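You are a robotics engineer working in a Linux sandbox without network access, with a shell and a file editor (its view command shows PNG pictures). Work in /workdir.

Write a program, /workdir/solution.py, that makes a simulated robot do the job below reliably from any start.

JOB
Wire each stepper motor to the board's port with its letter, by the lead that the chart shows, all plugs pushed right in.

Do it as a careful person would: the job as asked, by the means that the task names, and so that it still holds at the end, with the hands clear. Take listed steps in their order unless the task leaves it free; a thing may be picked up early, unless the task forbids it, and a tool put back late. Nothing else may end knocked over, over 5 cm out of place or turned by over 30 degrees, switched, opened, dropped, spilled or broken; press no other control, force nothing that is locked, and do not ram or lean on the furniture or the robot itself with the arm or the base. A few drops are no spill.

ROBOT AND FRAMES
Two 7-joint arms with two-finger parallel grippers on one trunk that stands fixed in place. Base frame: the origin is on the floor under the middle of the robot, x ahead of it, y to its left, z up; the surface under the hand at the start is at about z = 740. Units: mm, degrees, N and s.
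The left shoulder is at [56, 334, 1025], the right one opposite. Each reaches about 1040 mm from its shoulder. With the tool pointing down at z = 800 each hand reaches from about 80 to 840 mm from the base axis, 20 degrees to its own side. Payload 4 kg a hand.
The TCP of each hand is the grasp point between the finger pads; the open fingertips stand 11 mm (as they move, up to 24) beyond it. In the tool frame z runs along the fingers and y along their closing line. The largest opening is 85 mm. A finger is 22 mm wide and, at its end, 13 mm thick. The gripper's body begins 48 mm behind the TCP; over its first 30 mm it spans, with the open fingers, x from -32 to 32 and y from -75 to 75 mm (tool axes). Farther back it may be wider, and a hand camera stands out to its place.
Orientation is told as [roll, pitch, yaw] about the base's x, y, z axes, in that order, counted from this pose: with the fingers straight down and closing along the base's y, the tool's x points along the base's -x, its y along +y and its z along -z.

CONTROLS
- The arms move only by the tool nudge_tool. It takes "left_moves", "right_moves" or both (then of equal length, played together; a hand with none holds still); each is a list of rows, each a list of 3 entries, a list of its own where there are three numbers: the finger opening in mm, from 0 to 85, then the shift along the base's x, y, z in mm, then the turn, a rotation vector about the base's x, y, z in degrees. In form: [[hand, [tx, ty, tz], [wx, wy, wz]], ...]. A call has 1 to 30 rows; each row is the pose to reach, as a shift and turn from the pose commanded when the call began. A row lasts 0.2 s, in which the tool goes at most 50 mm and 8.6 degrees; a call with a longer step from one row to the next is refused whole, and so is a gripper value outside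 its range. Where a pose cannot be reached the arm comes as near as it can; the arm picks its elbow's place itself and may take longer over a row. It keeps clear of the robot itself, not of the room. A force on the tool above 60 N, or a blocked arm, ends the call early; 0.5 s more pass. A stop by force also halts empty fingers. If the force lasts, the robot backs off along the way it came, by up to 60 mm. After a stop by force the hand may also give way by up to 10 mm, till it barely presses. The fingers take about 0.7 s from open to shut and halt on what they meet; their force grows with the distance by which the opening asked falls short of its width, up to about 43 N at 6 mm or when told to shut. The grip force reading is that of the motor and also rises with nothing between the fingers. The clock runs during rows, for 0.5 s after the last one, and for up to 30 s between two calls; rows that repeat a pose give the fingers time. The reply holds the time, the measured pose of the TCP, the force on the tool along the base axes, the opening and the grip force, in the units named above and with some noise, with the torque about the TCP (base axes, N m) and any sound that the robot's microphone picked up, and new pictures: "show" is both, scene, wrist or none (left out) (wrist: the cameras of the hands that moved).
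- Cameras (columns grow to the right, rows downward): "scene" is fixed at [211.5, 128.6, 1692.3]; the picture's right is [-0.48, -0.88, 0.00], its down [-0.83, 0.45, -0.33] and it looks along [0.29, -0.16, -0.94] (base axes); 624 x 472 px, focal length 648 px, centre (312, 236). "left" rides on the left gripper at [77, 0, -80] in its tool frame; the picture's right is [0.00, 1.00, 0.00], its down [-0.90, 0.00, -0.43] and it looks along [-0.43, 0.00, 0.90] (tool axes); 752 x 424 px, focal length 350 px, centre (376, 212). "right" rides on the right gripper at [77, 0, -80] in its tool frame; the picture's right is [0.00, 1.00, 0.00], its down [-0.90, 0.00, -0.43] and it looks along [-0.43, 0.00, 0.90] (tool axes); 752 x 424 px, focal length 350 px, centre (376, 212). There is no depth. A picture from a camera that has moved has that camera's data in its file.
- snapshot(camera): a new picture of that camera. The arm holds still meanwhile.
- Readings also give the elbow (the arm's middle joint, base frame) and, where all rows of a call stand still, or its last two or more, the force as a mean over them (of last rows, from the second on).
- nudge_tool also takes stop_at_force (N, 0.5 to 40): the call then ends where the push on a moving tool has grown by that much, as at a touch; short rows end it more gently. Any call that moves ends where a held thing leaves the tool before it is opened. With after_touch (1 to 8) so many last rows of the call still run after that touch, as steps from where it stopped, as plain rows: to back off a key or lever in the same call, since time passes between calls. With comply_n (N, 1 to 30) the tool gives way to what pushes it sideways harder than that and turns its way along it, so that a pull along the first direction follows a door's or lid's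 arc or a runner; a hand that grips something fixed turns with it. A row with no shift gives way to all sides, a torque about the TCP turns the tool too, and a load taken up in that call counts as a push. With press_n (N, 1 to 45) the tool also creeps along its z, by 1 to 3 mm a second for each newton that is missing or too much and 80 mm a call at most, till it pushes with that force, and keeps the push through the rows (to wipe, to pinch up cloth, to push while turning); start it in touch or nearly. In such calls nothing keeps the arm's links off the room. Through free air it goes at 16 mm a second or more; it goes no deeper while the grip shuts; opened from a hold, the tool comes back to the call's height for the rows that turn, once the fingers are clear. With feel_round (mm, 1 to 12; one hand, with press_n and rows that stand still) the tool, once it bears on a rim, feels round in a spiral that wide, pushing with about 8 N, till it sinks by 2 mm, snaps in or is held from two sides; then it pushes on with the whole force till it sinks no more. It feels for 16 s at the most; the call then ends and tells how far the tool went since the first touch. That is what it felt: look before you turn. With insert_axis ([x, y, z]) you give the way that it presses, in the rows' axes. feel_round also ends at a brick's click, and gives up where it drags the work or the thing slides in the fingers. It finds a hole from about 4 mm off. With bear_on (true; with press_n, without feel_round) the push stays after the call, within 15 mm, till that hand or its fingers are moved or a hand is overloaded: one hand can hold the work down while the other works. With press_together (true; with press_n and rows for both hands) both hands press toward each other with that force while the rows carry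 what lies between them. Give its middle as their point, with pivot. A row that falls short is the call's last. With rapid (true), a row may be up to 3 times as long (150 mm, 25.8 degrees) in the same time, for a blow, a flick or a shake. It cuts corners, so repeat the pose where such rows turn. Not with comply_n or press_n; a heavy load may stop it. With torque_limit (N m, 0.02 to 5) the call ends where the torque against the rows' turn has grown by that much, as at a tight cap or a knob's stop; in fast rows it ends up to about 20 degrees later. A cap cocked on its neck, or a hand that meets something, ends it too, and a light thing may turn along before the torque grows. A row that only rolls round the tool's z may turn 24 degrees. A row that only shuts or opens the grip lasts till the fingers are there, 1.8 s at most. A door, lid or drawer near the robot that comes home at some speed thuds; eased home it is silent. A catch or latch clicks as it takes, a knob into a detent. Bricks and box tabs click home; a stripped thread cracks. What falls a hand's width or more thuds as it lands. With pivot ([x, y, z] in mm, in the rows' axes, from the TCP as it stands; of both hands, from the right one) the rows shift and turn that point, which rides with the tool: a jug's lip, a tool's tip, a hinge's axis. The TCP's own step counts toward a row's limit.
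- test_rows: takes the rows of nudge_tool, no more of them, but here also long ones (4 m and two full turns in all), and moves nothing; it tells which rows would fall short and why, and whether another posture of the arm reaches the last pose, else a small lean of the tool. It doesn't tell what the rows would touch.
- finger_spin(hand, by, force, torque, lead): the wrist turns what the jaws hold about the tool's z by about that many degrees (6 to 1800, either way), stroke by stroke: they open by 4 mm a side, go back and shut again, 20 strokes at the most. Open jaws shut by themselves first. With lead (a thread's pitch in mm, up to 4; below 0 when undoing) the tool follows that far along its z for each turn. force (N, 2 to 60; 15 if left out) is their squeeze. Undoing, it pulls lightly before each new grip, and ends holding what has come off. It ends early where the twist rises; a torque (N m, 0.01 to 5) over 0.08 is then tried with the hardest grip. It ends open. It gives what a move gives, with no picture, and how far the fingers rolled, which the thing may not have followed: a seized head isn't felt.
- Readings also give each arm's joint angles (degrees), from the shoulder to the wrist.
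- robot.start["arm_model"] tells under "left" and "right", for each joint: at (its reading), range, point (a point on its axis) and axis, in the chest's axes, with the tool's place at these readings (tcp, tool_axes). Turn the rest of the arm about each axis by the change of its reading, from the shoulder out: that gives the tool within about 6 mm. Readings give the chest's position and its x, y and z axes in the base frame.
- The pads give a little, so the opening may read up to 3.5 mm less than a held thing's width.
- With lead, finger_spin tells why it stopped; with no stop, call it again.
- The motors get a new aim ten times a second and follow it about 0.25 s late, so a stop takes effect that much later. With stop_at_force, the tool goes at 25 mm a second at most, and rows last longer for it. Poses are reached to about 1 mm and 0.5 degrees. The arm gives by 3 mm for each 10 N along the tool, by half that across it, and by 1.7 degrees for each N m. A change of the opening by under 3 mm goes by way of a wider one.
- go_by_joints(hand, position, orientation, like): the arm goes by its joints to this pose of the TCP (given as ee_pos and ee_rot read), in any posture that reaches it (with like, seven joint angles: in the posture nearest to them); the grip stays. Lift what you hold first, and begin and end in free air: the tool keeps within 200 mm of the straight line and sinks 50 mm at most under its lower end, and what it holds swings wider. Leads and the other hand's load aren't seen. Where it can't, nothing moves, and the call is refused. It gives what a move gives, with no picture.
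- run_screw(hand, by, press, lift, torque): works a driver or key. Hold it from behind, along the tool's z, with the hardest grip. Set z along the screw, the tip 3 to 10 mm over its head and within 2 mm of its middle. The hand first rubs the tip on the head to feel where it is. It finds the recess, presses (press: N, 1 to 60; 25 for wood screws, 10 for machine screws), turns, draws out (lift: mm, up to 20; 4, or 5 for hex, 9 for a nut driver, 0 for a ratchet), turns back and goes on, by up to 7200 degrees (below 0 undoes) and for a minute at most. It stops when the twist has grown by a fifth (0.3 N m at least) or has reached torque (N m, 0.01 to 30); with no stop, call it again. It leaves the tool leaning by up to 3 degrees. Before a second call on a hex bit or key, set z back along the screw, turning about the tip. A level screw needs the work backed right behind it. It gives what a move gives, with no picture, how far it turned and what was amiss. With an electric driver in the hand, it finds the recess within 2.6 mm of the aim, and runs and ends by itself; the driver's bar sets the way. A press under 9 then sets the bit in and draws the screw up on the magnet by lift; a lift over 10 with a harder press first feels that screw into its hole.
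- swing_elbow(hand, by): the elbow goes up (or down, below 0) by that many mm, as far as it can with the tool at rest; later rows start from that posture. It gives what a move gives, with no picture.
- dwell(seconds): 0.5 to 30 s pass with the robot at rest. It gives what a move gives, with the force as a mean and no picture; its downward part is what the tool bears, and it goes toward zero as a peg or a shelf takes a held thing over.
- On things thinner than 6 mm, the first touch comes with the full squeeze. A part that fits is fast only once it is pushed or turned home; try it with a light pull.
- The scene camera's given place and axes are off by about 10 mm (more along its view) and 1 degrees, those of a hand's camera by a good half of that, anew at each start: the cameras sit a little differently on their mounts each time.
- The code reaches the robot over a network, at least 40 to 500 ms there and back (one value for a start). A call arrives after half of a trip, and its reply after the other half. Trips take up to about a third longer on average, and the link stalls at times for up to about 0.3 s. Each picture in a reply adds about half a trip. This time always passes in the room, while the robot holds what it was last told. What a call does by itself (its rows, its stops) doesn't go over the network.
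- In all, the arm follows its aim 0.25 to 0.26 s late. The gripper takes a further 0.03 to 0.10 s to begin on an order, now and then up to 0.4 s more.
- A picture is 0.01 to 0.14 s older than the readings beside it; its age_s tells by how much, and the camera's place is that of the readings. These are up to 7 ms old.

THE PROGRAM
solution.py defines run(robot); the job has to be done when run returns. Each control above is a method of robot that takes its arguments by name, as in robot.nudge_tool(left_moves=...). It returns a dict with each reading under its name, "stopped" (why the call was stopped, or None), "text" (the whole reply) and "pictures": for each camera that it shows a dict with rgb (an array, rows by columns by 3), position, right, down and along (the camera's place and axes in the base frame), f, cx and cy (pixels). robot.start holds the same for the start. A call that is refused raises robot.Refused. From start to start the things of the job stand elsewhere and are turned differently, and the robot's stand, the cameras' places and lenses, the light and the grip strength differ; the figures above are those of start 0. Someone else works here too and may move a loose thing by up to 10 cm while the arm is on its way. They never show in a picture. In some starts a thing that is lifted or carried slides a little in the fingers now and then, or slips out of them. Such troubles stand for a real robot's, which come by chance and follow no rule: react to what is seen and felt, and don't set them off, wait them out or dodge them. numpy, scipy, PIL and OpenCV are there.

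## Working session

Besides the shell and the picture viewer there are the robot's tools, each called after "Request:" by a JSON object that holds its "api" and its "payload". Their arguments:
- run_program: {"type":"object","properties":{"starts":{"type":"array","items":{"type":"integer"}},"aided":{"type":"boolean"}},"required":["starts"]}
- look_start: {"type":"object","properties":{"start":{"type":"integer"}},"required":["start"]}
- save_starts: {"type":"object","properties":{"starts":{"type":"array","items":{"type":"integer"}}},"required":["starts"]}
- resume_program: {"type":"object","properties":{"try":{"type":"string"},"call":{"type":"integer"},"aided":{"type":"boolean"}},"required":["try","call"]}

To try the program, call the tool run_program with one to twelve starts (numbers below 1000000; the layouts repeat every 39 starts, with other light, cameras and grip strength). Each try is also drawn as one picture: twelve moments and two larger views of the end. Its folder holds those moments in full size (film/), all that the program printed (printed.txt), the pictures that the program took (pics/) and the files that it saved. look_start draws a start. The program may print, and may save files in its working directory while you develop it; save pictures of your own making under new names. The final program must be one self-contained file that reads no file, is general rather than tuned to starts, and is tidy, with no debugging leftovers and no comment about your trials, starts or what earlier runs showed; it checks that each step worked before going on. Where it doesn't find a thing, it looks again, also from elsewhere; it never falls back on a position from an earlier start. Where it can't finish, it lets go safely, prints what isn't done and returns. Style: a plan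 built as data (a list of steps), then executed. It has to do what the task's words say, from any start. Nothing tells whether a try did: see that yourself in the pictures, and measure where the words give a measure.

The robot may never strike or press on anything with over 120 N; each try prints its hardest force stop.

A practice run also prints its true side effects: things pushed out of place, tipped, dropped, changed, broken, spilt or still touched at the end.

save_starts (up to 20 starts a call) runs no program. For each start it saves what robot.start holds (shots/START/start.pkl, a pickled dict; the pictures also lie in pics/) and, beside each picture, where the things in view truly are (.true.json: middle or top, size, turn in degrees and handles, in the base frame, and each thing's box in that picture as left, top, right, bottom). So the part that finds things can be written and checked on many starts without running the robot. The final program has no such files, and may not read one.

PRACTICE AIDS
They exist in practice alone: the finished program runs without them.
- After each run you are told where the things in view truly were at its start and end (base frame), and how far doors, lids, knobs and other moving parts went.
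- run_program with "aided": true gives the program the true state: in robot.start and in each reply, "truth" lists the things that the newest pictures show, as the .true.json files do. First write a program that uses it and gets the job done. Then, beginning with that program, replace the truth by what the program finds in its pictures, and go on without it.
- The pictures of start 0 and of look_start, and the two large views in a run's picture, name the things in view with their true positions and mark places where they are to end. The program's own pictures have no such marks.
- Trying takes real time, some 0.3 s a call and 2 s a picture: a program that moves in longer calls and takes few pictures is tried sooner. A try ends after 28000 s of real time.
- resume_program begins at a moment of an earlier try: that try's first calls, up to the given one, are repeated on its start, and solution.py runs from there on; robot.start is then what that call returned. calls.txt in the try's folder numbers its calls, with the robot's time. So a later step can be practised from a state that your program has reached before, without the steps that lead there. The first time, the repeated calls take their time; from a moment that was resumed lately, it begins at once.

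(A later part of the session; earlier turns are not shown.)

```bash
cd /workdir; cat src/g_arm.py src/h_grasp.py
```

```text
# ---------------------------------------------------------------- moving the arm

WORKING_POSTURE = [0, 45, -40, 60, -150, -80, 0]    # the wrist bent backward, so that it can roll both ways
REACH = (275.0, 718.0)                              # from the shoulder to the wrist
ROWS_A_CALL = 28


class Setback(Exception):
    """A step did not do what it should."""


class Outdated(Exception):
    """The leads no longer lie as the plan took them to."""


def tool_turn(yaw, lean=0.0, roll=0.0):
    """Fingers down and the camera behind them as seen along `yaw`; the hand leans back, and to the right."""
    return Rotation.from_euler("xyz", (roll, -lean, yaw), degrees=True).as_matrix() @ TOOL_DOWN


def stated_pose(reading, hand):
    roll, pitch, yaw = reading[hand + "_ee_rot"]
    return Pose(reading[hand + "_ee_pos"], tool_turn(yaw, -pitch, roll))


def in_steps(start, way, step, swing=8.0):
    """Poses along straight lines through the way's poses, at most `step` mm and `swing` degrees apart."""
    poses = []
    for last, pose in zip([start] + way, way):
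        distance, angle = last.gap(pose)
        count = int(max(distance / step, angle / swing)) + 1
        poses += [last.toward(pose, k / count) for k in range(1, count + 1)]
    return poses


def as_rows(start, poses, opening):
    return [[float(opening), (p.p - start.p).tolist(), turn_of(p.R @ start.R.T).tolist()] for p in poses]


class Arm:
    """The right arm and its camera.  Poses are those of the TCP in the rig frame."""

    def __init__(self, robot):
        self.robot, self.reading, self.sight = robot, robot.start, Sight()
        self.opening, self.sounds, self.first_pictures = 85.0, [], dict(robot.start["pictures"])
        self.chest = Pose(robot.start["chest position"], np.transpose(robot.start["chest axes"]))

    @property
    def pose(self):
        return self.sight.rig.inverse() @ stated_pose(self.reading, "right")

    @property
    def width(self):
        return self.reading["right_opening"]

    @property
    def in_posture(self):
        joints = self.reading["right_joint angles"]
        return abs(joints[4]) > 80 and joints[5] < 0

    def note(self, reading):
        """Takes in a reply; whether its call ran to the end."""
        self.reading = reading
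        self.sounds += [line for line in reading["text"].lower().splitlines() if line.startswith("heard")]
        debug_call(self)  #DBG
        return not reading["stopped"]

    def heard(self, sound):
        return any(sound in line for line in self.sounds)

    def reaches(self, pose, margin=0.0):
        wrist = (self.sight.rig @ pose)((0, 0, -WRIST_BEHIND_TCP))
        return REACH[0] + margin < np.linalg.norm(wrist - self.chest((56, -334, 0))) < REACH[1] - margin

    def can_follow(self, way):
        start = stated_pose(self.reading, "right")
        poses = in_steps(start, [self.sight.rig @ pose for pose in way], 600, 100)
        return "every row is in reach" in self.robot.test_rows(right_moves=as_rows(start, poses, self.opening))["text"]

    def move(self, way, step=45.0, opening=None, settle=0, show=False, **options):
        """Goes through the poses, then stands for `settle` rows; whether nothing stopped it."""
        self.opening = self.opening if opening is None else opening
        start = stated_pose(self.reading, "right")
        poses = in_steps(start, [self.sight.rig @ pose for pose in way], step)
        poses += poses[-1:] * settle
        while poses:
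            part, poses = poses[:ROWS_A_CALL], poses[ROWS_A_CALL:]
            shown = {"show": "wrist"} if show and not poses else {}
            if not self.note(self.robot.nudge_tool(right_moves=as_rows(start, part, self.opening), **shown, **options)):
                return False
            start = part[-1]
        return True

    def go(self, way, **options):
        """A move that has to arrive."""
        if not self.move(way, **options):
            raise Setback(f"the arm stopped on its way ({self.reading['stopped']})")
        distance, angle = self.pose.gap(way[-1])
        if distance > 18 or angle > 6:
            raise Setback("the arm fell short of its aim")

    def look(self, way, holding=False, **options):
        """Goes along the way and takes a picture at its end."""
        self.go(way, settle=2, show=True, **options)
        return Picture(self.reading["pictures"]["right"], self.sight, self.opening, holding)

    def take_posture(self, pose):
        """Goes to a pose in free air by the joints, into the posture for the work."""
        aim = self.sight.rig @ pose
        angles = Rotation.from_matrix(aim.R @ TOOL_DOWN).as_euler("xyz", degrees=True)
        try:
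            self.note(self.robot.go_by_joints(hand="right", position=aim.p.tolist(), orientation=angles.tolist(),
                                              like=WORKING_POSTURE))
        except self.robot.Refused as refusal:
            raise Setback(f"the arm cannot take its posture ({refusal})")

    def viewpoint(self, eye, yaw, lean):
        """The pose that puts the camera at `eye`, drawn back toward the shoulder as far as the reach asks."""
        R = tool_turn(yaw, lean)
        pose = Pose(np.asarray(eye, float) - R @ CAMERA_IN_TOOL.p, R)
        outward = self.sight.rig.R.T @ unit((self.sight.rig(pose.p) - self.chest((56, -334, 0))) * (1, 1, 0))
        shifts = sorted(np.arange(-200, 201, 10.0), key=abs)
        return next((p for p in (pose.shifted(s * outward) for s in shifts) if self.reaches(p, 10)), pose)

    def park_other_hand(self):
        """Swings the left hand out to its own side, clear of the right arm and of its camera's view."""
        start = stated_pose(self.reading, "left")
        way = [start.shifted((0, 0, max(0, 1120 - start.p[2]))), Pose((380, 420, 1160), tool_turn(40)),
               Pose((170, 640, 1160), tool_turn(80))]
        self.note(self.robot.nudge_tool(left_moves=as_rows(start, in_steps(start, way, 48), 85)))
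        if stated_pose(self.reading, "left").gap(way[-1])[0] > 60:
            raise Setback("the left hand did not get out of the way")


# ---------------------------------------------------------------- choosing grasps and ways

CARRY_Z = 62.0
HOVER = 42.0
STAND_OFF_Y = -34.0
TETHER = 300.0                  # how far a lead's plugs may be taken apart
WRIST_YAWS = (-68, 248)
ON_SIDE = 50.0
PLUG_SIDES = np.array([list(itertools.product(np.arange(-11, 12, 2), (y,), np.arange(-5, 6, 2))) for y in (-7.5, 7.5)])
FREE_AREA = np.array([(-250, -212), (275, -75)])    # corners of where a plug is easy to take
KEEP_OUT = [((327, -135, -9), (700, 30, 22), "bench", ""), ((360, -135, -9), (700, 30, 175), "bench", "")] \
    + [((-700, 118 + 0.6 * z, -9), (700, 500, z + 45), "bench", "") for z in range(0, 270, 45)]


@dataclass
class Scene:
    """The leads as last seen."""
    pictures: list
    plugs: list
    leniency: int = 0           # from 1 on the fingers may press other cables aside, from 2 on doubtful moves will do

    def of(self, colour):
        return [plug for plug in self.plugs if plug.colour == colour]

    def other_end(self, plug):
        return next((other for other in self.of(plug.colour) if other is not plug), None)

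    def wired(self):
        """The plugs of the leads that are in at both ends."""
        return [plug for plug in self.plugs if all(end.socket is not None for end in self.of(plug.colour))]

    def wired_colours(self):
        return {plug.colour for plug in self.wired()}

    def without_loose_leads(self, but):
        return Scene(self.pictures, self.wired() + self.of(but))

    @cached_property
    def crossings(self):
        """The pairs of colours of which the first lead lies under the second."""
        return {(a, b) for a, b in itertools.permutations(COLOURS, 2) if lies_under(self.pictures, self.of(a), self.of(b))}

    @cached_property
    def fixed(self):
        """What the hand must not touch: the rig, the plugs in it, and the bench's space beside and behind it."""
        seated = [block(SOCKET_X[plug.socket], 7.5, -38, 0, 33, 47, "black") for plug in self.plugs if plug.is_home]
        return Model([box[:3] + ("",) for box in rig_boxes()] + KEEP_OUT + seated)

    def around(self, plug, own):
        """Points of all the leads but this plug's half of one, and the given points of that."""
        points = np.r_[lead_points([other for other in self.plugs if other is not plug]), own]
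        points[points[:, 2] < 5.0, 2] = CABLE_RADIUS
        return points


@dataclass
class Grasp:
    plug: Plug
    pose: Pose          # of the TCP as the fingers shut
    opening: float      # on the way down
    cost: float
    along: float = 0.0  # how far behind the plug it takes the cable; 0 for the plug itself
    entry: tuple = (0, 0, 0)    # how far off the fingers go down, to slide in from there and push a cable aside
    side: int = 0       # which way round the plug is then rolled, if at all

    @property
    def spot(self):
        return self.pose((0, 0, finger_reach(15)))

    def distance_to(self, plug):
        """How much cable there is between the fingers and a plug of this lead."""
        return self.along if plug is self.plug else CABLE_LENGTH - self.along

    def above(self, height):
        return self.pose.shifted(self.entry).nudged((0, 0, -height, 0, 0, 0))


def pose_over(point, R, opening, floor):
    """The TCP with the tool's axis through the point and the fingertips' lowest corner at `floor`."""
    lowest = 11 * abs(R[2, 0]) + (opening / 2 + 9) * abs(R[2, 1])
    depth = (floor + lowest - point[2]) / R[2, 2]
    return Pose(point + (depth - finger_reach(15)) * R[:, 2], R)


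def finger_room(pose, opening, points):
    """How far the points of leads stay outside the space that the fingers pass through."""
    q = pose.local(points)
    q = q[q[:, 2] < finger_reach(15) + CABLE_RADIUS + 0.3]
    beside = abs(q[:, 1]) - opening / 2 - np.interp(finger_reach(15) - q[:, 2], (0, 8), (9, 13))
    return float(np.maximum(abs(q[:, 0]) - 11, beside).min(initial=50.0)) - CABLE_RADIUS


def hand_clear(scene, poses, opening):
    return not any(scene.fixed.meets(pose(hand_points(opening)), 1.5) for pose in poses)


def workable(arm, scene, grasps):
    """Those of the grasps that are in reach and keep the hand clear of the rig, the best first."""
    for grasp in sorted(grasps, key=lambda g: g.cost):
        if arm.reaches(grasp.pose) and hand_clear(scene, [grasp.pose, grasp.above(0), grasp.above(HOVER)], grasp.opening):
            yield grasp


def pad_bite(pose, plug):
    """The area, in square mm, in which the worse placed pad will lie on the plug's side."""
    ahead = plug.pose.R[:, 0]
    across = unit(np.cross(UP, ahead))
    q = pose.local(Pose(plug.pose.p, np.stack([ahead, across, np.cross(ahead, across)], 1))(PLUG_SIDES))
    return 4.0 * ((abs(q[..., 0]) < 11) & (q[..., 2] < finger_reach(15))).sum(1).min()


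def plug_grasps(arm, scene, plug, backs=(3.5, 6.5), leans=(0, 8, 16, 24), turns=(0,)):
    """Grasps across a plug's body whose fingers come down beside the other leads, and whose pads both get a bite."""
    others, grasps = scene.around(plug, densely(plug.cable)[28:]), []
    bodies = np.concatenate([other.body_points() for other in scene.plugs if other is not plug])
    unpressable = np.r_[bodies, others[others[:, 2] > 9]]
    floors = {max(low, plug.pose.p[2] - 6.0) for low in (1.0, 4.8)}
    for about, lean, roll, back, floor, opening in itertools.product(turns, leans, (0, -9, 9), backs, floors, (24, 20)):
        yaw = wrap(plug.yaw + about - 90) + 90
        pose = pose_over(plug.pose((-back, 0, 0)), tool_turn(yaw, lean, roll), opening, floor)
        bite = pad_bite(pose, plug)
        if not plug.score or bite < 50 or not WRIST_YAWS[0] < yaw < WRIST_YAWS[1]:
            continue
        cost = abs(lean - 10) / 12 + abs(roll) / 4 + abs(back - 3.5) / 3 + (24 - opening) / 4 + about / 120 + max(0, 170 - bite) / 40
        for slide in (0, 16, -16, 26, -26, 36, -36) if roll == 0 and opening == 24 and plug.socket is None else (0,):
            entry = slide * unit(plug.pose.R[:, 0] * (1, 1, 0))
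            room = finger_room(pose.shifted(entry), opening, others)
            fits = room > 0.5 or (scene.leniency > 0 and finger_room(pose.shifted(entry), opening, unpressable) > 0.5)
            if fits and (not slide or min(finger_room(pose.shifted(k * entry), opening, bodies) for k in (0, 0.5)) > 0.5):
                grasps.append(Grasp(plug, pose, opening, cost + max(0, 4 - room) + (2 + abs(slide) / 12) * bool(slide), 0.0, entry))
            if room > 4:
                break
    return workable(arm, scene, grasps)


def cable_grasps(arm, scene, plug):
    """Grasps of a plug's half of the cable where it is over the bench, with the fingertips well below it."""
    others, line, grasps = scene.around(plug, plug.body_points()), densely(plug.cable, 2), []
    for k, about, lean, opening in itertools.product(range(1, len(line) - 2, 2), (0, 180), (0, 15, 30), (18, 11)):
        along, yaw = k * TRACE_STEP / 2, wrap(heading(line[k - 1] - line[k + 1]) + about - 90) + 90
        pose = pose_over(line[k], tool_turn(yaw, lean), opening, max(0.0, line[k, 2] - 11))
        room = finger_room(pose, opening, others)
        if line[k, 2] < 24 and overhang(line[k]) < -12 and room > -0.5 and WRIST_YAWS[0] < yaw < WRIST_YAWS[1]:
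            cost = 1.5 + lean / 15 + abs(yaw - 90) / 200 + (18 - opening) / 5 + max(0, 5 - room) / 2 + max(0, line[k, 2] - 9) / 6
            grasps.append(Grasp(plug, pose, opening, cost, along))
    return workable(arm, scene, grasps)


def held_pose(plug, grasp_pose):
    """The plug's pose in the tool frame once the pads have squared it up between them."""
    pose = grasp_pose.inverse() @ plug.pose
    ahead = unit(pose.R[:, 0] * (1, 0, 1))
    across = np.array([0, -np.sign(ahead[0]), 0])
    return Pose(pose.p * (1, 0, 1), np.stack([ahead, across, np.cross(ahead, across)], 1))


def before_socket(socket, grip, y, z=SOCKET_Z):
    """The TCP that holds the plug level and in line with a socket."""
    return flat_pose(SOCKET_X[socket], y, z, 90) @ grip.inverse()


def way_up_and_out(start, point, height=CARRY_Z):
    """Lifts a held point over the other leads and takes it out from the rig."""
    lifted = start.shifted((0, 0, height - point[2]))
    return [lifted, lifted.shifted((0, min(0, -45 - point[1]), 0))]


def spots_round_loops(scene, plug, socket):
    """Where to carry a plug so that its cable slips out from under the wired loops that it has to pass."""
    (x, y, _), end, spots = plug.pose.p, scene.other_end(plug), []
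    for pair in map(scene.of, scene.wired_colours() - {plug.colour}):
        ends, loop = np.array([SOCKET_X[p.socket] for p in pair]), lead_points(pair)
        side, tip = np.sign(x - ends.mean()), loop[loop[:, 1].argmin()]
        if np.all(side * (ends - SOCKET_X[socket]) > 0) and y > tip[1] - 25:
            spot = np.array([tip[0] + 15 * side, max(tip[1] - 38, -215), CARRY_Z])
            if end.socket is not None:
                span = np.sqrt(TETHER ** 2 - (spot[1] - end.pose.p[1]) ** 2)
                spot[0] = np.clip(spot[0], end.pose.p[0] - span, end.pose.p[0] + span)
            spots.append(spot)
    return sorted(spots, key=lambda spot: abs(spot[0] - x))


def way_to_socket(start, grip, socket, spots):
    held = start(grip.p)
    return way_up_and_out(start, held) + [start.shifted(spot - held) for spot in spots] \
        + [before_socket(socket, grip, y, z) for y, z in ((-66, CARRY_Z), (-46, 54), (STAND_OFF_Y, SOCKET_Z))]


def grasps_for_socket(arm, scene, plug, socket):
    """The grasps from which the plug can go straight into the socket, each with the whole way."""
    if plug.roll > 30:
        return
    spots = spots_round_loops(scene, plug, socket)
    for grasp in plug_grasps(arm, scene, plug):
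        grip = held_pose(plug, grasp.pose)
        way = [] if plug.socket == socket else way_to_socket(grasp.pose, grip, socket, spots)
        way.append(before_socket(socket, grip, SEATED_Y + 2))
        if all(arm.reaches(pose) for pose in way) and hand_clear(scene, in_steps(way[0], way[1:-3], 40, 20), 15):
            yield grasp, way


def beyond(points, area=FREE_AREA):
    return np.linalg.norm(points - np.clip(points, *area), axis=-1)


def nearest(spots, points):
    """How far each spot is from the nearest of the points, as seen from above."""
    return np.linalg.norm(spots[..., None, :2] - points[:, :2], axis=-1).min(-1, initial=999.0)


def sprung_out(places, socket):
    """About where a loose plug comes to lie once its lead's other end is in a socket: the cable pulls or pushes it."""
    span = places - (SOCKET_X[socket], -150)
    before = np.maximum(np.linalg.norm(span, axis=-1, keepdims=True), 1.0)
    return places + span * (np.interp(before, (150, 230, 300, 400), (240, 260, 285, 291)) / before - 1)


def off_limits(points):
    """How far points lie over the bench's edge, on the rig or in the things to its right; below zero clear of these."""
    x, y = points[..., 0], points[..., 1]
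    return np.max([overhang(points), np.minimum(x - 335, y + 135), np.minimum(y - 8, 240 - abs(x))], 0)


def stays_on_bench(scene, grasp, shifts):
    """For each shift of a held lead: whether the part that goes with the hand, or is pushed ahead, keeps off the limits."""
    points, held = lead_points(scene.of(grasp.plug.colour))[::3], grasp.spot[:2]
    points = points[points[:, 2] < 25, :2]
    goes = (np.linalg.norm(points - held, axis=1) < 130) | (shifts @ (points - held).T > 0)
    moved = points + np.where(goes, 1.0, 0.3)[..., None] * shifts[:, None]
    return np.all(off_limits(moved) < np.maximum(off_limits(points) + 1, -25), 1)


def trailed(plug, grasp, shifts, pushed):
    """Where a plug comes to lie after shifts of its lead's held part.

    Held near by, it goes along with the hand.  Held from afar, it trails behind it, or is pushed ahead by this share.
    """
    start, held = plug.pose.p[:2], grasp.spot[:2]
    span = start - held - shifts
    taut = 1 - np.linalg.norm(start - held) / np.maximum(np.linalg.norm(span, axis=1, keepdims=True), 1.0)
    stiff = np.interp(grasp.distance_to(plug), (40, 130), (1, 0))
    return start + stiff * shifts - (1 - stiff) * span * np.maximum(taut, pushed * taut)


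def shifts_to_free(scene, plug, grasp, least, judge):
    """Level shifts of the held part of a lead that move its plug by `least` or more, to where it lies free.

    `judge` tells how awkward the places of this plug and of the other one would be for what comes next.  The best few
    shifts are given, with their costs.
    """
    shifts = np.array(list(itertools.product(np.arange(-160, 161, 20.0), repeat=2)))
    start, held, end = plug.pose.p[:2], grasp.spot[:2], scene.other_end(plug)
    places, end_places = trailed(plug, grasp, shifts, 0.0), trailed(end, grasp, shifts, 1.0)
    passed = held + np.linspace(0.1, 1, 10)[:, None, None] * shifts
    costs = min(grasp.distance_to(plug), 200) / 40 + np.linalg.norm(shifts, axis=1) / 80 + np.maximum(0, beyond(held + shifts) - 30) / 3
    if end.socket is not None:
        anchor, places = np.array([SOCKET_X[end.socket], -70]), sprung_out(places, end.socket)
        before, after = np.linalg.norm(held - anchor), np.linalg.norm(held + shifts - anchor, axis=1)
        costs += np.maximum(0, after - max(before, grasp.distance_to(end) - 85)) / 2 + np.maximum(0, min(before, 110) - after) / 4 \
            + 6.0 * (grasp.distance_to(end) < 130)
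    else:
        costs += np.linalg.norm(end_places - end.pose.p[:2], axis=1) / 100 \
            + np.maximum(0, beyond(end_places) - max(beyond(end.pose.p[:2]), 20)) / 6
    others = [other for other in scene.plugs if other.colour != plug.colour]
    cables, bodies = lead_points(others)[::2], np.reshape([other.pose.p for other in others], (-1, 3))
    costs += beyond(places) / 6 + judge(places, end_places) + np.maximum(0, 50 - nearest(places, bodies)) / 8 \
        + np.maximum(0, 38 - nearest(places, cables)) / 12 + np.maximum(0, 28 - nearest(held + shifts, cables)) / 15
    useful = (np.minimum(np.linalg.norm(places - start, axis=1), np.linalg.norm(shifts, axis=1)) >= least) \
        & stays_on_bench(scene, grasp, shifts) & (nearest(passed, lead_points(scene.wired())[::4]).min(0) > 11)
    return [(costs[k], np.r_[shifts[k], 0]) for k in np.argsort(costs) if useful[k]][:3]


def any_plug_grasps(arm, scene, plug):
    """A few grasps of a loose plug that only have to hold it, however it then sits in the fingers."""
    grasps = plug_grasps(arm, scene, plug, (3.5, 7, -2), (0, 10, 22, 34), (0, 180))
    return list(itertools.islice(grasps, 3 if plug.socket is None else 0))


def shifting_moves(arm, scene, plug, judge):
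    """Ways to take a lead by a plug or by its cable and lay it down elsewhere: cost, grasp, way."""
    for holder in scene.of(plug.colour):
        spots = {}
        for grasp in cable_grasps(arm, scene, holder):
            spots.setdefault(grasp.along // 24, grasp)
        for grasp in list(spots.values()) + any_plug_grasps(arm, scene, holder):
            swing = turn((0, 0, np.clip(plug.yaw, -35, 215) - plug.yaw if holder is plug else 0))
            laid = Pose(grasp.spot + swing @ (grasp.pose.p - grasp.spot) + UP, swing @ grasp.pose.R)
            height = CARRY_Z if holder.socket is None else 20.0
            for cost, shift in shifts_to_free(scene, plug, grasp, 25, judge):
                way = [laid.shifted(shift + 0.75 * height * UP), laid.shifted(shift)]
                yield grasp.cost + cost, grasp, way_up_and_out(grasp.pose, grasp.spot, height) + way


def rolling_moves(arm, scene, plug, judge, last_side):
    """Ways to roll a lead that lies on its side over by one of its plugs, far enough to tip the other one too.

    The plug may first be swung toward the rig, to give the hand room beside it.  A twisted cable undoes a roll to one
    side, so the next goes to the other.
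    """
    for holder in [end for end in scene.of(plug.colour) if end.roll > ON_SIDE]:
        for grasp in any_plug_grasps(arm, scene, holder):
            held = grasp.pose.local(holder.pose.p)
            shifts = shifts_to_free(scene, holder, grasp, 0, judge if holder is plug else lambda own, other: judge(other, own))
            for (cost, shift), side, most in itertools.product(shifts, (-1, 1), (0, 40, 80)):
                spot, swing = np.r_[holder.pose.p[:2], 75.0] + shift, turn((0, 0, np.clip(90 - holder.yaw, -most, most)))
                axis = side * unit(holder.pose.R[:, 0] * (1, 1, 0))
                way = [Pose(spot - R @ held, R) for R in (swing @ turn(angle * axis) @ grasp.pose.R for angle in (0, 74, 60))]
                way.append(way[-1].shifted((1.5 - way[-1](hand_points(grasp.opening))[:, 2].min()) * UP))
                whole_cost = grasp.cost + cost + most / 20 - 3 * way[-1].R[1, 2] + 4 * side * last_side
                yield whole_cost, replace(grasp, side=side), way_up_and_out(grasp.pose, grasp.spot) + way


def moves_to_free(arm, scene, plug, judge, last_side):
    """Moves after which the plug should be easy to take: grasps, each with its whole way, the best first."""
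    for moves in (rolling_moves(arm, scene, plug, judge, last_side), shifting_moves(arm, scene, plug, judge)):
        for cost, grasp, way in sorted(moves, key=lambda move: move[0]):
            ends = way + [way[-1].nudged((0, 0, -50, 0, 0, 0))]
            if cost > 14 and scene.leniency < 2:
                break
            if all(arm.reaches(pose) for pose in ends) and hand_clear(scene, in_steps(way[0], ends[1:], 40, 20), grasp.opening):
                grasp.note = round(cost, 2), grasp.plug is plug  #DBG
                yield grasp, way


def rakes(arm, scene, plug):
    """Ways to draw a plug off the rig's plank: the shut fingers go down behind its cable and slide outward."""
    (x, y, _), grasps = plug.pose.p, []
    if plug.socket is not None or not -52 < y < 0 or abs(x) > 265:
        return
    points, line = lead_points(scene.plugs), densely(plug.cable, 2)
    points[:, 2] = np.where(points[:, 2] < 6.0, CABLE_RADIUS, points[:, 2])
    for k, lean, behind in itertools.product(range(3, min(30, len(line) - 3), 2), (12, 20, 30, 40), (7.0, 5.5, 4.0)):
        R, stretch = tool_turn(90, lean), line[k - 3:k + 4]
        pose = Pose(np.array([line[k, 0], stretch[:, 1].max() + behind, 0]) - R @ (11, 0, finger_reach(0)), R)
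        room = finger_room(pose, 0, points)
        if line[k, 2] < 12 and room > -0.5 and np.ptp(stretch[:, 1]) < 14:
            grasps.append(Grasp(plug, pose, 0, abs(k - 7) / 10 + lean / 20 + max(0, 3 - room), k * TRACE_STEP / 2))
    for grasp in workable(arm, scene, grasps):
        way = [grasp.pose.shifted((0, -np.clip(y + 68, 30, 55), 0))]
        if arm.reaches(way[0]) and all(finger_room(pose, 0, lead_points(scene.wired())) > 0 for pose in in_steps(grasp.pose, way, 8)):
            yield grasp, way


def is_ready(arm, scene, plug, socket):
    """Whether the plug can be taken as it lies and go straight into the socket."""
    return any(grasps_for_socket(arm, scene, plug, socket))
```

```bash
cd /workdir; cat src/i_steps.py
```

```text
# ---------------------------------------------------------------- the steps

SEARCH_PLACES = ((450, -330, 1130), (480, -60, 1130), (430, 150, 1130))    # of the TCP, in the base frame
OVERVIEW = ((0, -140, 340), 90, 0)                                         # the camera's place, the yaw and the lean
RIG_VIEWS = (((0, -115, 250), 140, 0), ((-150, -110, 190), 90, 12), ((-50, -105, 250), 35, 0), ((140, -120, 190), 90, 15))
CHART_VIEWS = (((0, -70, 260), 90, 24), ((-70, -50, 270), 90, 22), ((70, -90, 230), 90, 30),
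               ((-130, -70, 220), 90, 22), ((130, -70, 220), 90, 22))
LEAD_VIEWS = (((-120, -205, 340), 90, -3), ((0, -275, 300), 90, 8), ((130, -205, 340), 90, -3))
MORE_LEAD_VIEWS = (((210, -190, 300), 60, 0), ((0, -190, 230), 90, 10), ((-220, -190, 300), 120, 0))
SAFE_Z = 125.0
AIMS = ((0, 0, 0), (0, 0, 0), (1.5, 0, 0), (-1.5, 0, 0), (0, 0, 1.5), (0, 0, -1.5), (0, 0, 0))


@dataclass
class Job:
    arm: Arm
    rig_pictures: list = field(default_factory=list)
    wiring: dict = field(default_factory=dict)      # socket: colour
    names: dict = field(default_factory=dict)       # socket: what it is called
    scene: Scene = None                             # None once anything may have been moved
    grip: Pose = None                               # of what the fingers hold, in the tool frame
    doubted: tuple = (0, 0, 0)                      # where a plug last looked different from close by
    failures: Counter = field(default_factory=Counter)
    moves: Counter = field(default_factory=Counter)
    repeats: Counter = field(default_factory=Counter)   # pushes of a plug that was in already
    sides: Counter = field(default_factory=Counter)     # colour: which way round its lead was last rolled

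    def partner(self, socket):
        return next(s for s, colour in self.wiring.items() if colour == self.wiring[socket] and s != socket)

    def plug_for(self, socket):
        """The plug that is in a socket or is to go there: a lead's left plug goes into its left socket."""
        plugs, partner = self.scene.of(self.wiring[socket]), self.partner(socket)
        fitting = [plug for plug in plugs if plug.socket == socket] or [plug for plug in plugs if plug.socket != partner]
        return max(fitting, key=lambda plug: np.sign(socket - partner) * plug.pose((20, 0, 0))[0], default=None)


def park_left_hand(job):
    job.arm.park_other_hand()


def find_rig(job):
    """Finds the rig roughly: in the first pictures, or else by looking over the bench."""
    arm, sight = job.arm, job.arm.sight
    sight.rig, sight.mount = Sight().rig, np.zeros(6)
    first, places = arm.first_pictures, [Pose(sight.rig.local(place), tool_turn(0)) for place in SEARCH_PLACES]
    pictures = [Picture(first.pop(name), sight) for name in ("left", "right") if name in first]
    while True:
        score, rig = spot_rig(pictures, (600, 0), 950, 8.0, np.arange(-180, 0, 3.0)) if pictures else (0, None)
        trace("NOTE rig", round(score, 2))  #DBG
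        if score > 0.25:
            sight.rig = sight.rig @ rig
            return
        if not places:
            raise Setback("the rig is not in view")
        pictures.append(arm.look([places.pop(0)], opening=85))


def measure_rig(job):
    """Fits the rig's pose and the camera's mounting to pictures from several sides."""
    arm, sight = job.arm, job.arm.sight
    overview = arm.viewpoint(*OVERVIEW)
    arm.take_posture(overview)
    pictures = [arm.look([overview], opening=85)]
    sight.rig = sight.rig @ spot_rig(pictures, (0, 0), 330, 3.0, np.arange(-5, 5.1, 1))[1]
    agreements = calibrate(sight, pictures)
    for view in RIG_VIEWS:
        if agreements[-1] < 0.5:
            break
        pictures.append(arm.look([arm.viewpoint(*view)]))
        agreements = calibrate(sight, pictures)
    trace("calibrated", np.round(agreements, 2), sight.rig.p.round(2), round(heading(sight.rig.R[:, 0]), 2), sight.mount.round(2))  #DBG
    if min(agreements) < 0.5:
        raise Setback("the rig's shape does not fit the pictures")
    job.rig_pictures = pictures


def read_wiring(job):
    """Reads the chart and the letters on the motors and ports: which colour goes into which socket."""
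    pictures = []
    for view in CHART_VIEWS:
        pictures.append(job.arm.look([job.arm.viewpoint(*view)], opening=85))
        colours, labels = read_chart(pictures), [read(job.rig_pictures + pictures) for read in (read_motors, read_ports)]
        if colours and all(labels):
            for letter, (kind, sockets) in itertools.product(LETTERS, zip(("motor", "port"), labels)):
                job.wiring[sockets[letter]], job.names[sockets[letter]] = colours[letter], f"{kind} {letter}"
            return
    raise Setback("the chart or a label cannot be read")


def rise(arm, height=SAFE_Z):
    """The way straight up to where the hand passes over everything."""
    return [arm.pose.shifted((0, 0, max(0.0, height - arm.pose.p[2])))]


def survey(job):
    """Sees how the leads lie now, from three places, and from others while a plug is missing or doubtful."""
    arm = job.arm
    if job.scene is not None:
        return
    if not arm.in_posture:
        arm.move(rise(arm, 2 * SAFE_Z))
        arm.take_posture(arm.viewpoint(*OVERVIEW))
    order = 1 if arm.pose.p[0] < 0 else -1
    pictures = [arm.look(rise(arm) + [arm.viewpoint(*view)], opening=85) for view in LEAD_VIEWS[::order]]
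    leads = {colour: find_plugs(pictures, colour) for colour in COLOURS}
    for view in MORE_LEAD_VIEWS[::order]:
        doubtful = [colour for colour in COLOURS if min([plug.score for plug in leads[colour]], default=0) < 1.1]
        if doubtful:
            trace("NOTE doubtful", doubtful)  #DBG
            pictures.append(arm.look([arm.viewpoint(*view)]))
            leads.update({colour: find_plugs(pictures, colour) for colour in doubtful})
    job.scene = Scene(pictures, [plug for plugs in leads.values() for plug in plugs])
    debug_scene(job)  #DBG


def best_few(options):
    return list(itertools.islice(options, 12))


def first_in_reach(job, options, skip=0):
    """The first grasp, with its way, that the arm can follow from here; after failures a later one."""
    for grasp, way in options[skip:] + options[:skip]:
        if job.arm.can_follow([grasp.above(HOVER + 60), grasp.pose] + way):
            return grasp, way
        trace("NOTE out of reach", debug_tool(grasp.pose))  #DBG
    raise Setback("the arm cannot reach the lead")


def look_closer(job, grasp):
    """Hovers over the grasp and sets it right by a close picture; the lead has to lie where it was seen."""
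    arm, plug, scene, job.scene = job.arm, grasp.plug, job.scene, None
    picture = arm.look([grasp.above(HOVER + 60), grasp.above(HOVER)], opening=grasp.opening)
    if grasp.along:
        stretch = plug.cable[int(grasp.along / TRACE_STEP):][:4]
        across = np.arange(-4, 4.1, 0.5)[:, None] * unit(np.cross(UP, stretch[-1] - stretch[0]))
        shown = evidence([picture], [picture.masks[plug.colour]], across[:, None] + densely(stretch), 0.0).mean(1)
        trace("closer cable", plug.colour, shown.round(1))  #DBG
        if shown.max() < 0.3:
            raise Setback(f"the {plug.colour} lead is no longer where it lay")
        grasp.pose = grasp.pose.shifted(np.average(across, 0, shown ** 2))
        return
    level, likeness = search_plug([picture], plug.colour, plug.pose.p[None], 4.0)
    pose, agreements = fit_pose(scene.pictures + [picture], PLUGS[plug.colour], plug.pose, (2, 2, 2, 4, 4, 4))
    trace("closer", plug.colour, round(likeness, 2), np.round(level.gap(plug.pose), 1), np.round(agreements, 2), debug_pose(pose))  #DBG
    if likeness < 0.85 or (agreements[-1] < 0.35 and np.linalg.norm(job.doubted - plug.pose.p) > 8):
        job.doubted = plug.pose.p
        raise Setback(f"the {plug.colour} plug is no longer where it lay")
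    if plug.roll < 10 and pose.p[2] < 8.0 and abs(pose.R[2, 0]) < 0.1:
        pose = flat_pose(*pose.p[:2], PLUG_HALF[2], heading(pose.R[:, 0]))
    grasp.pose, plug.pose = grasp.pose.shifted((pose.p - plug.pose.p) * (1, 1, 0)), pose


def go_down(job, grasp):
    """Looks, then goes down feeling for anything in the way: to the bench for a cable, to the right height for a plug."""
    arm = job.arm
    trace("grasp", grasp.plug.colour, debug_tool(grasp.pose), grasp.opening, grasp.along, round(grasp.cost, 2))  #DBG
    trace("NOTE slide", np.round(grasp.entry)) if np.any(grasp.entry) else None  #DBG
    look_closer(job, grasp)
    arm.go([grasp.above(30)], step=20)
    ways = [grasp.above(18)], [grasp.above(14), grasp.above(-1.5 if grasp.along else 0)] + [grasp.pose] * any(grasp.entry)
    if all(arm.move(way, step=5, stop_at_force=6) for way in ways) and not grasp.along and arm.pose.gap(grasp.pose)[0] > 1.2:
        arm.move([grasp.pose], settle=1, stop_at_force=6)
    trace("down", (arm.pose.p - grasp.pose.p).round(1))  #DBG
    if arm.pose.gap(grasp.pose)[0] > 4.5:
        raise Setback("the fingers met something on the way down")


def take(job, grasp, widths):
    """Goes down to a grasp and shuts the fingers on something that wide."""
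    arm = job.arm
    go_down(job, grasp)
    arm.move([arm.pose], opening=0, settle=2)
    if not widths[0] < arm.width < widths[1]:
        raise Setback(f"the fingers shut to {arm.width} mm")
    job.grip = Pose((0, 0, finger_reach(15))) if grasp.along else held_pose(grasp.plug, arm.pose)


def carry(job, way, step=25.0, **options):
    """A move with something in the fingers, which has to stay there."""
    width = job.arm.width
    arrived = job.arm.move(way, step=step, **options)
    if arrived and job.arm.pose.gap(way[-1])[0] > 6:
        arrived = job.arm.move(way[-1:], step=step, **options)
    if job.arm.width < 0.6 * width - 0.5:
        job.grip = None
        raise Setback("the lead slipped out of the fingers")
    if not arrived or job.arm.pose.gap(way[-1])[0] > 12:
        raise Setback(f"the arm stopped on its way ({job.arm.reading['stopped']})")


def draw_from_under(job, scene, grasp):
    """Draws the held plug back from under any cable that is ahead of the fingers, which it would else take along."""
    plug = grasp.plug
    x, y, z = plug.pose.local(lead_points([other for other in scene.plugs if other.colour != plug.colour])).T
    ahead = x > min(0, plug.pose.R[:, 0] @ grasp.entry) - 12
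    over = x[ahead & (x < 26) & (abs(y) < 9) & (z * np.sign(plug.pose.R[2, 2]) > -2)]
    if len(over) and plug.roll < ON_SIDE:
        trace("NOTE drawn", over.min().round())  #DBG
        carry(job, [job.arm.pose.shifted(2 * UP - (32 - over.min()) * unit(plug.pose.R[:, 0] * (1, 1, 0)))], step=8)


def held_picture(job):
    return Picture(job.arm.reading["pictures"]["right"], job.arm.sight, 15.0, True)


def has_caught_cable(job, colour):
    """Whether the newest picture shows another lead across the front of the held plug."""
    picture = held_picture(job)
    pixels = picture.project((job.arm.pose @ job.grip)(list(itertools.product((6, 10, 14, 17, 20, 23), (-4, 0, 4), (7,)))))
    return any(sample(picture.masks[other], pixels).sum() > 1.0 for other in COLOURS if other != colour)


def shed_cable(job, colour, way):
    """Takes the held plug back along its way and tips it down, so that a cable slides off it; then comes in higher."""
    trace("NOTE shed")  #DBG
    tipped = (way[0] @ job.grip).nudged((-45, 0, -10, 0, 30, 0)) @ job.grip.inverse()
    higher = [pose.shifted(30 * UP) for pose in [tipped] + way[:-2]]
    carry(job, way[-2::-1] + [tipped] + higher + way[-2:], settle=2, show=True)
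    if has_caught_cable(job, colour):
        raise Setback("another lead is caught on the plug")


def check_grip(job, colour):
    """Fits the held plug in the newest picture, since it may have slid in the fingers; whether that worked."""
    arm, freedom = job.arm, (0.7, 0.05, 0.5, 2, 2, 0.1)
    pose, agreements = fit_pose([held_picture(job)], HELD_PLUGS[colour], arm.pose @ job.grip, freedom, 12, True)
    grip = arm.pose.inverse() @ pose
    trace("in hand", debug_pose(job.grip.inverse() @ grip), np.round(agreements, 2), grip.p.round(1))  #DBG
    if agreements[0] > 0.4:
        job.grip = grip
    return agreements[0] > 0.4


def depth(job):
    """How far the held plug has come toward the sockets."""
    return job.arm.pose(job.grip.p)[1]


def is_in(job):
    return job.arm.heard("snap") or depth(job) > SEATED_Y - 1.5


def press(job, force, **options):
    job.arm.move([job.arm.pose], settle=3, press_n=force, insert_axis=job.arm.sight.rig.R[:, 1].tolist(), **options)


def push(job):
    """Pushes the held plug straight on till it meets something, and harder once its tip is in; whether it went in."""
    arm = job.arm
    arm.sounds.clear()
    trace("lined up", debug_pose(arm.pose @ job.grip))  #DBG
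    arm.move([arm.pose.shifted((0, SEATED_Y + 28 - depth(job), 0))], step=3, stop_at_force=22)
    trace("pushed", debug_pose(arm.pose @ job.grip), arm.sounds)  #DBG
    if not is_in(job) and depth(job) > ENTRY_Y + 3:
        press(job, 28)
        trace("pressed", debug_pose(arm.pose @ job.grip), arm.sounds)  #DBG
    return is_in(job)


def insert(job, socket):
    """Lines the held plug up by a picture and pushes it in; after a miss it aims a little off, and at last feels round."""
    arm = job.arm
    for tries, aim in enumerate(AIMS):
        if tries:
            carry(job, [arm.pose.shifted((0, -26 - depth(job), 0)), before_socket(socket, job.grip, STAND_OFF_Y)],
                  step=10, settle=2, show=True)
        if not check_grip(job, job.wiring[socket]) and tries:
            raise Setback("the plug has turned in the fingers")
        for y in (-28.0, -23.0):
            carry(job, [before_socket(socket, job.grip, y).shifted(aim)], step=10)
        if push(job):
            return
    press(job, 20, feel_round=4)
    trace("felt", debug_pose(arm.pose @ job.grip), arm.sounds)  #DBG
    if not is_in(job):
        raise Setback("the plug did not go in")
    arm.move([before_socket(socket, job.grip, depth(job) + 1)], step=5)


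def let_go(job, opening):
    """Opens the fingers a little and draws them off along their length."""
    arm, job.grip = job.arm, None
    arm.move([arm.pose], opening=opening, settle=1)
    arm.move([arm.pose.nudged((0, 0, -50, 0, 0, 0))], step=20)


def rake_out(job, socket, options):
    """Draws a plug that lies too near the rig for the fingers away from it."""
    arm = job.arm
    grasp, way = first_in_reach(job, options, job.failures[socket])
    go_down(job, grasp)
    job.moves[socket] += 1
    if not arm.move([arm.pose.shifted((way[0].p - grasp.pose.p) * (1, 1, 0))], step=5, stop_at_force=12):
        raise Setback("the lead does not come away from the rig")
    arm.go([arm.pose.shifted((0, 4, 6))] + rise(arm, 100), step=20)


def lay_free(job, socket, options):
    """Moves a plug that cannot be taken as it lies to where it can, flat on the bench."""
    arm, scene = job.arm, job.scene
    grasp, way = first_in_reach(job, options, job.failures[socket])
    trace("move", debug_tool(way[-1]), grasp.note)  #DBG
    take(job, grasp, (1.0, 9.0) if grasp.along else (11.0, 21.0))
    job.moves[socket] += 1
    job.sides[grasp.plug.colour] = grasp.side
    if not grasp.along:
        draw_from_under(job, scene, grasp)
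    carry(job, [arm.pose.shifted((way[0].p[2] - arm.pose.p[2]) * UP)] + way[1:-1] + [way[-1].shifted(12 * UP)])
    arm.move(way[-1:], step=5, stop_at_force=5)
    let_go(job, max(18, grasp.opening))
    lifted = rise(arm, 100)[0]
    arm.go([lifted, Pose(lifted.p, way[2].R)])


def connect(job, socket):
    """Picks up the socket's plug and pushes it right in."""
    arm, scene, plug = job.arm, job.scene, job.plug_for(socket)
    was_in, spots = plug.socket == socket, spots_round_loops(scene, plug, socket)
    trace("NOTE round", np.round(spots).tolist()) if spots else None  #DBG
    grasp, _ = first_in_reach(job, best_few(grasps_for_socket(arm, scene, plug, socket)))
    job.repeats[socket] += was_in
    take(job, grasp, (13.9, 17.0))
    if not was_in:
        draw_from_under(job, scene, grasp)
        way = way_to_socket(arm.pose, job.grip, socket, spots)
        carry(job, way, settle=2, show=True)
        if has_caught_cable(job, plug.colour):
            shed_cable(job, plug.colour, way)
        insert(job, socket)
    elif not arm.move([before_socket(socket, job.grip, depth(job))], step=5) or not push(job):
        raise Setback("the plug does not go any farther in")
    press(job, 15)
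    trace("seated", debug_pose(arm.pose @ job.grip), arm.sounds)  #DBG
    let_go(job, 24)


def recover(job):
    """After a setback: lays down what the fingers hold, away from the rig, and lifts the hand clear."""
    arm = job.arm
    if job.grip is not None:
        _, y, z = arm.pose(job.grip.p)
        out = arm.pose.shifted((0, min(0, -100 - y), 0))
        arm.move([out, out.shifted((0, 0, min(0, 24 - z)))], step=20)
        arm.move([arm.pose.shifted((0, 0, 7.0 - arm.pose(job.grip.p)[2]))], step=5, stop_at_force=4)
    if arm.pose.p[2] < SAFE_Z - 10:
        let_go(job, max(24, arm.opening))


def clear_hand(job):
    arm = job.arm
    arm.go(rise(arm) + [arm.viewpoint(*OVERVIEW)], opening=85)
```

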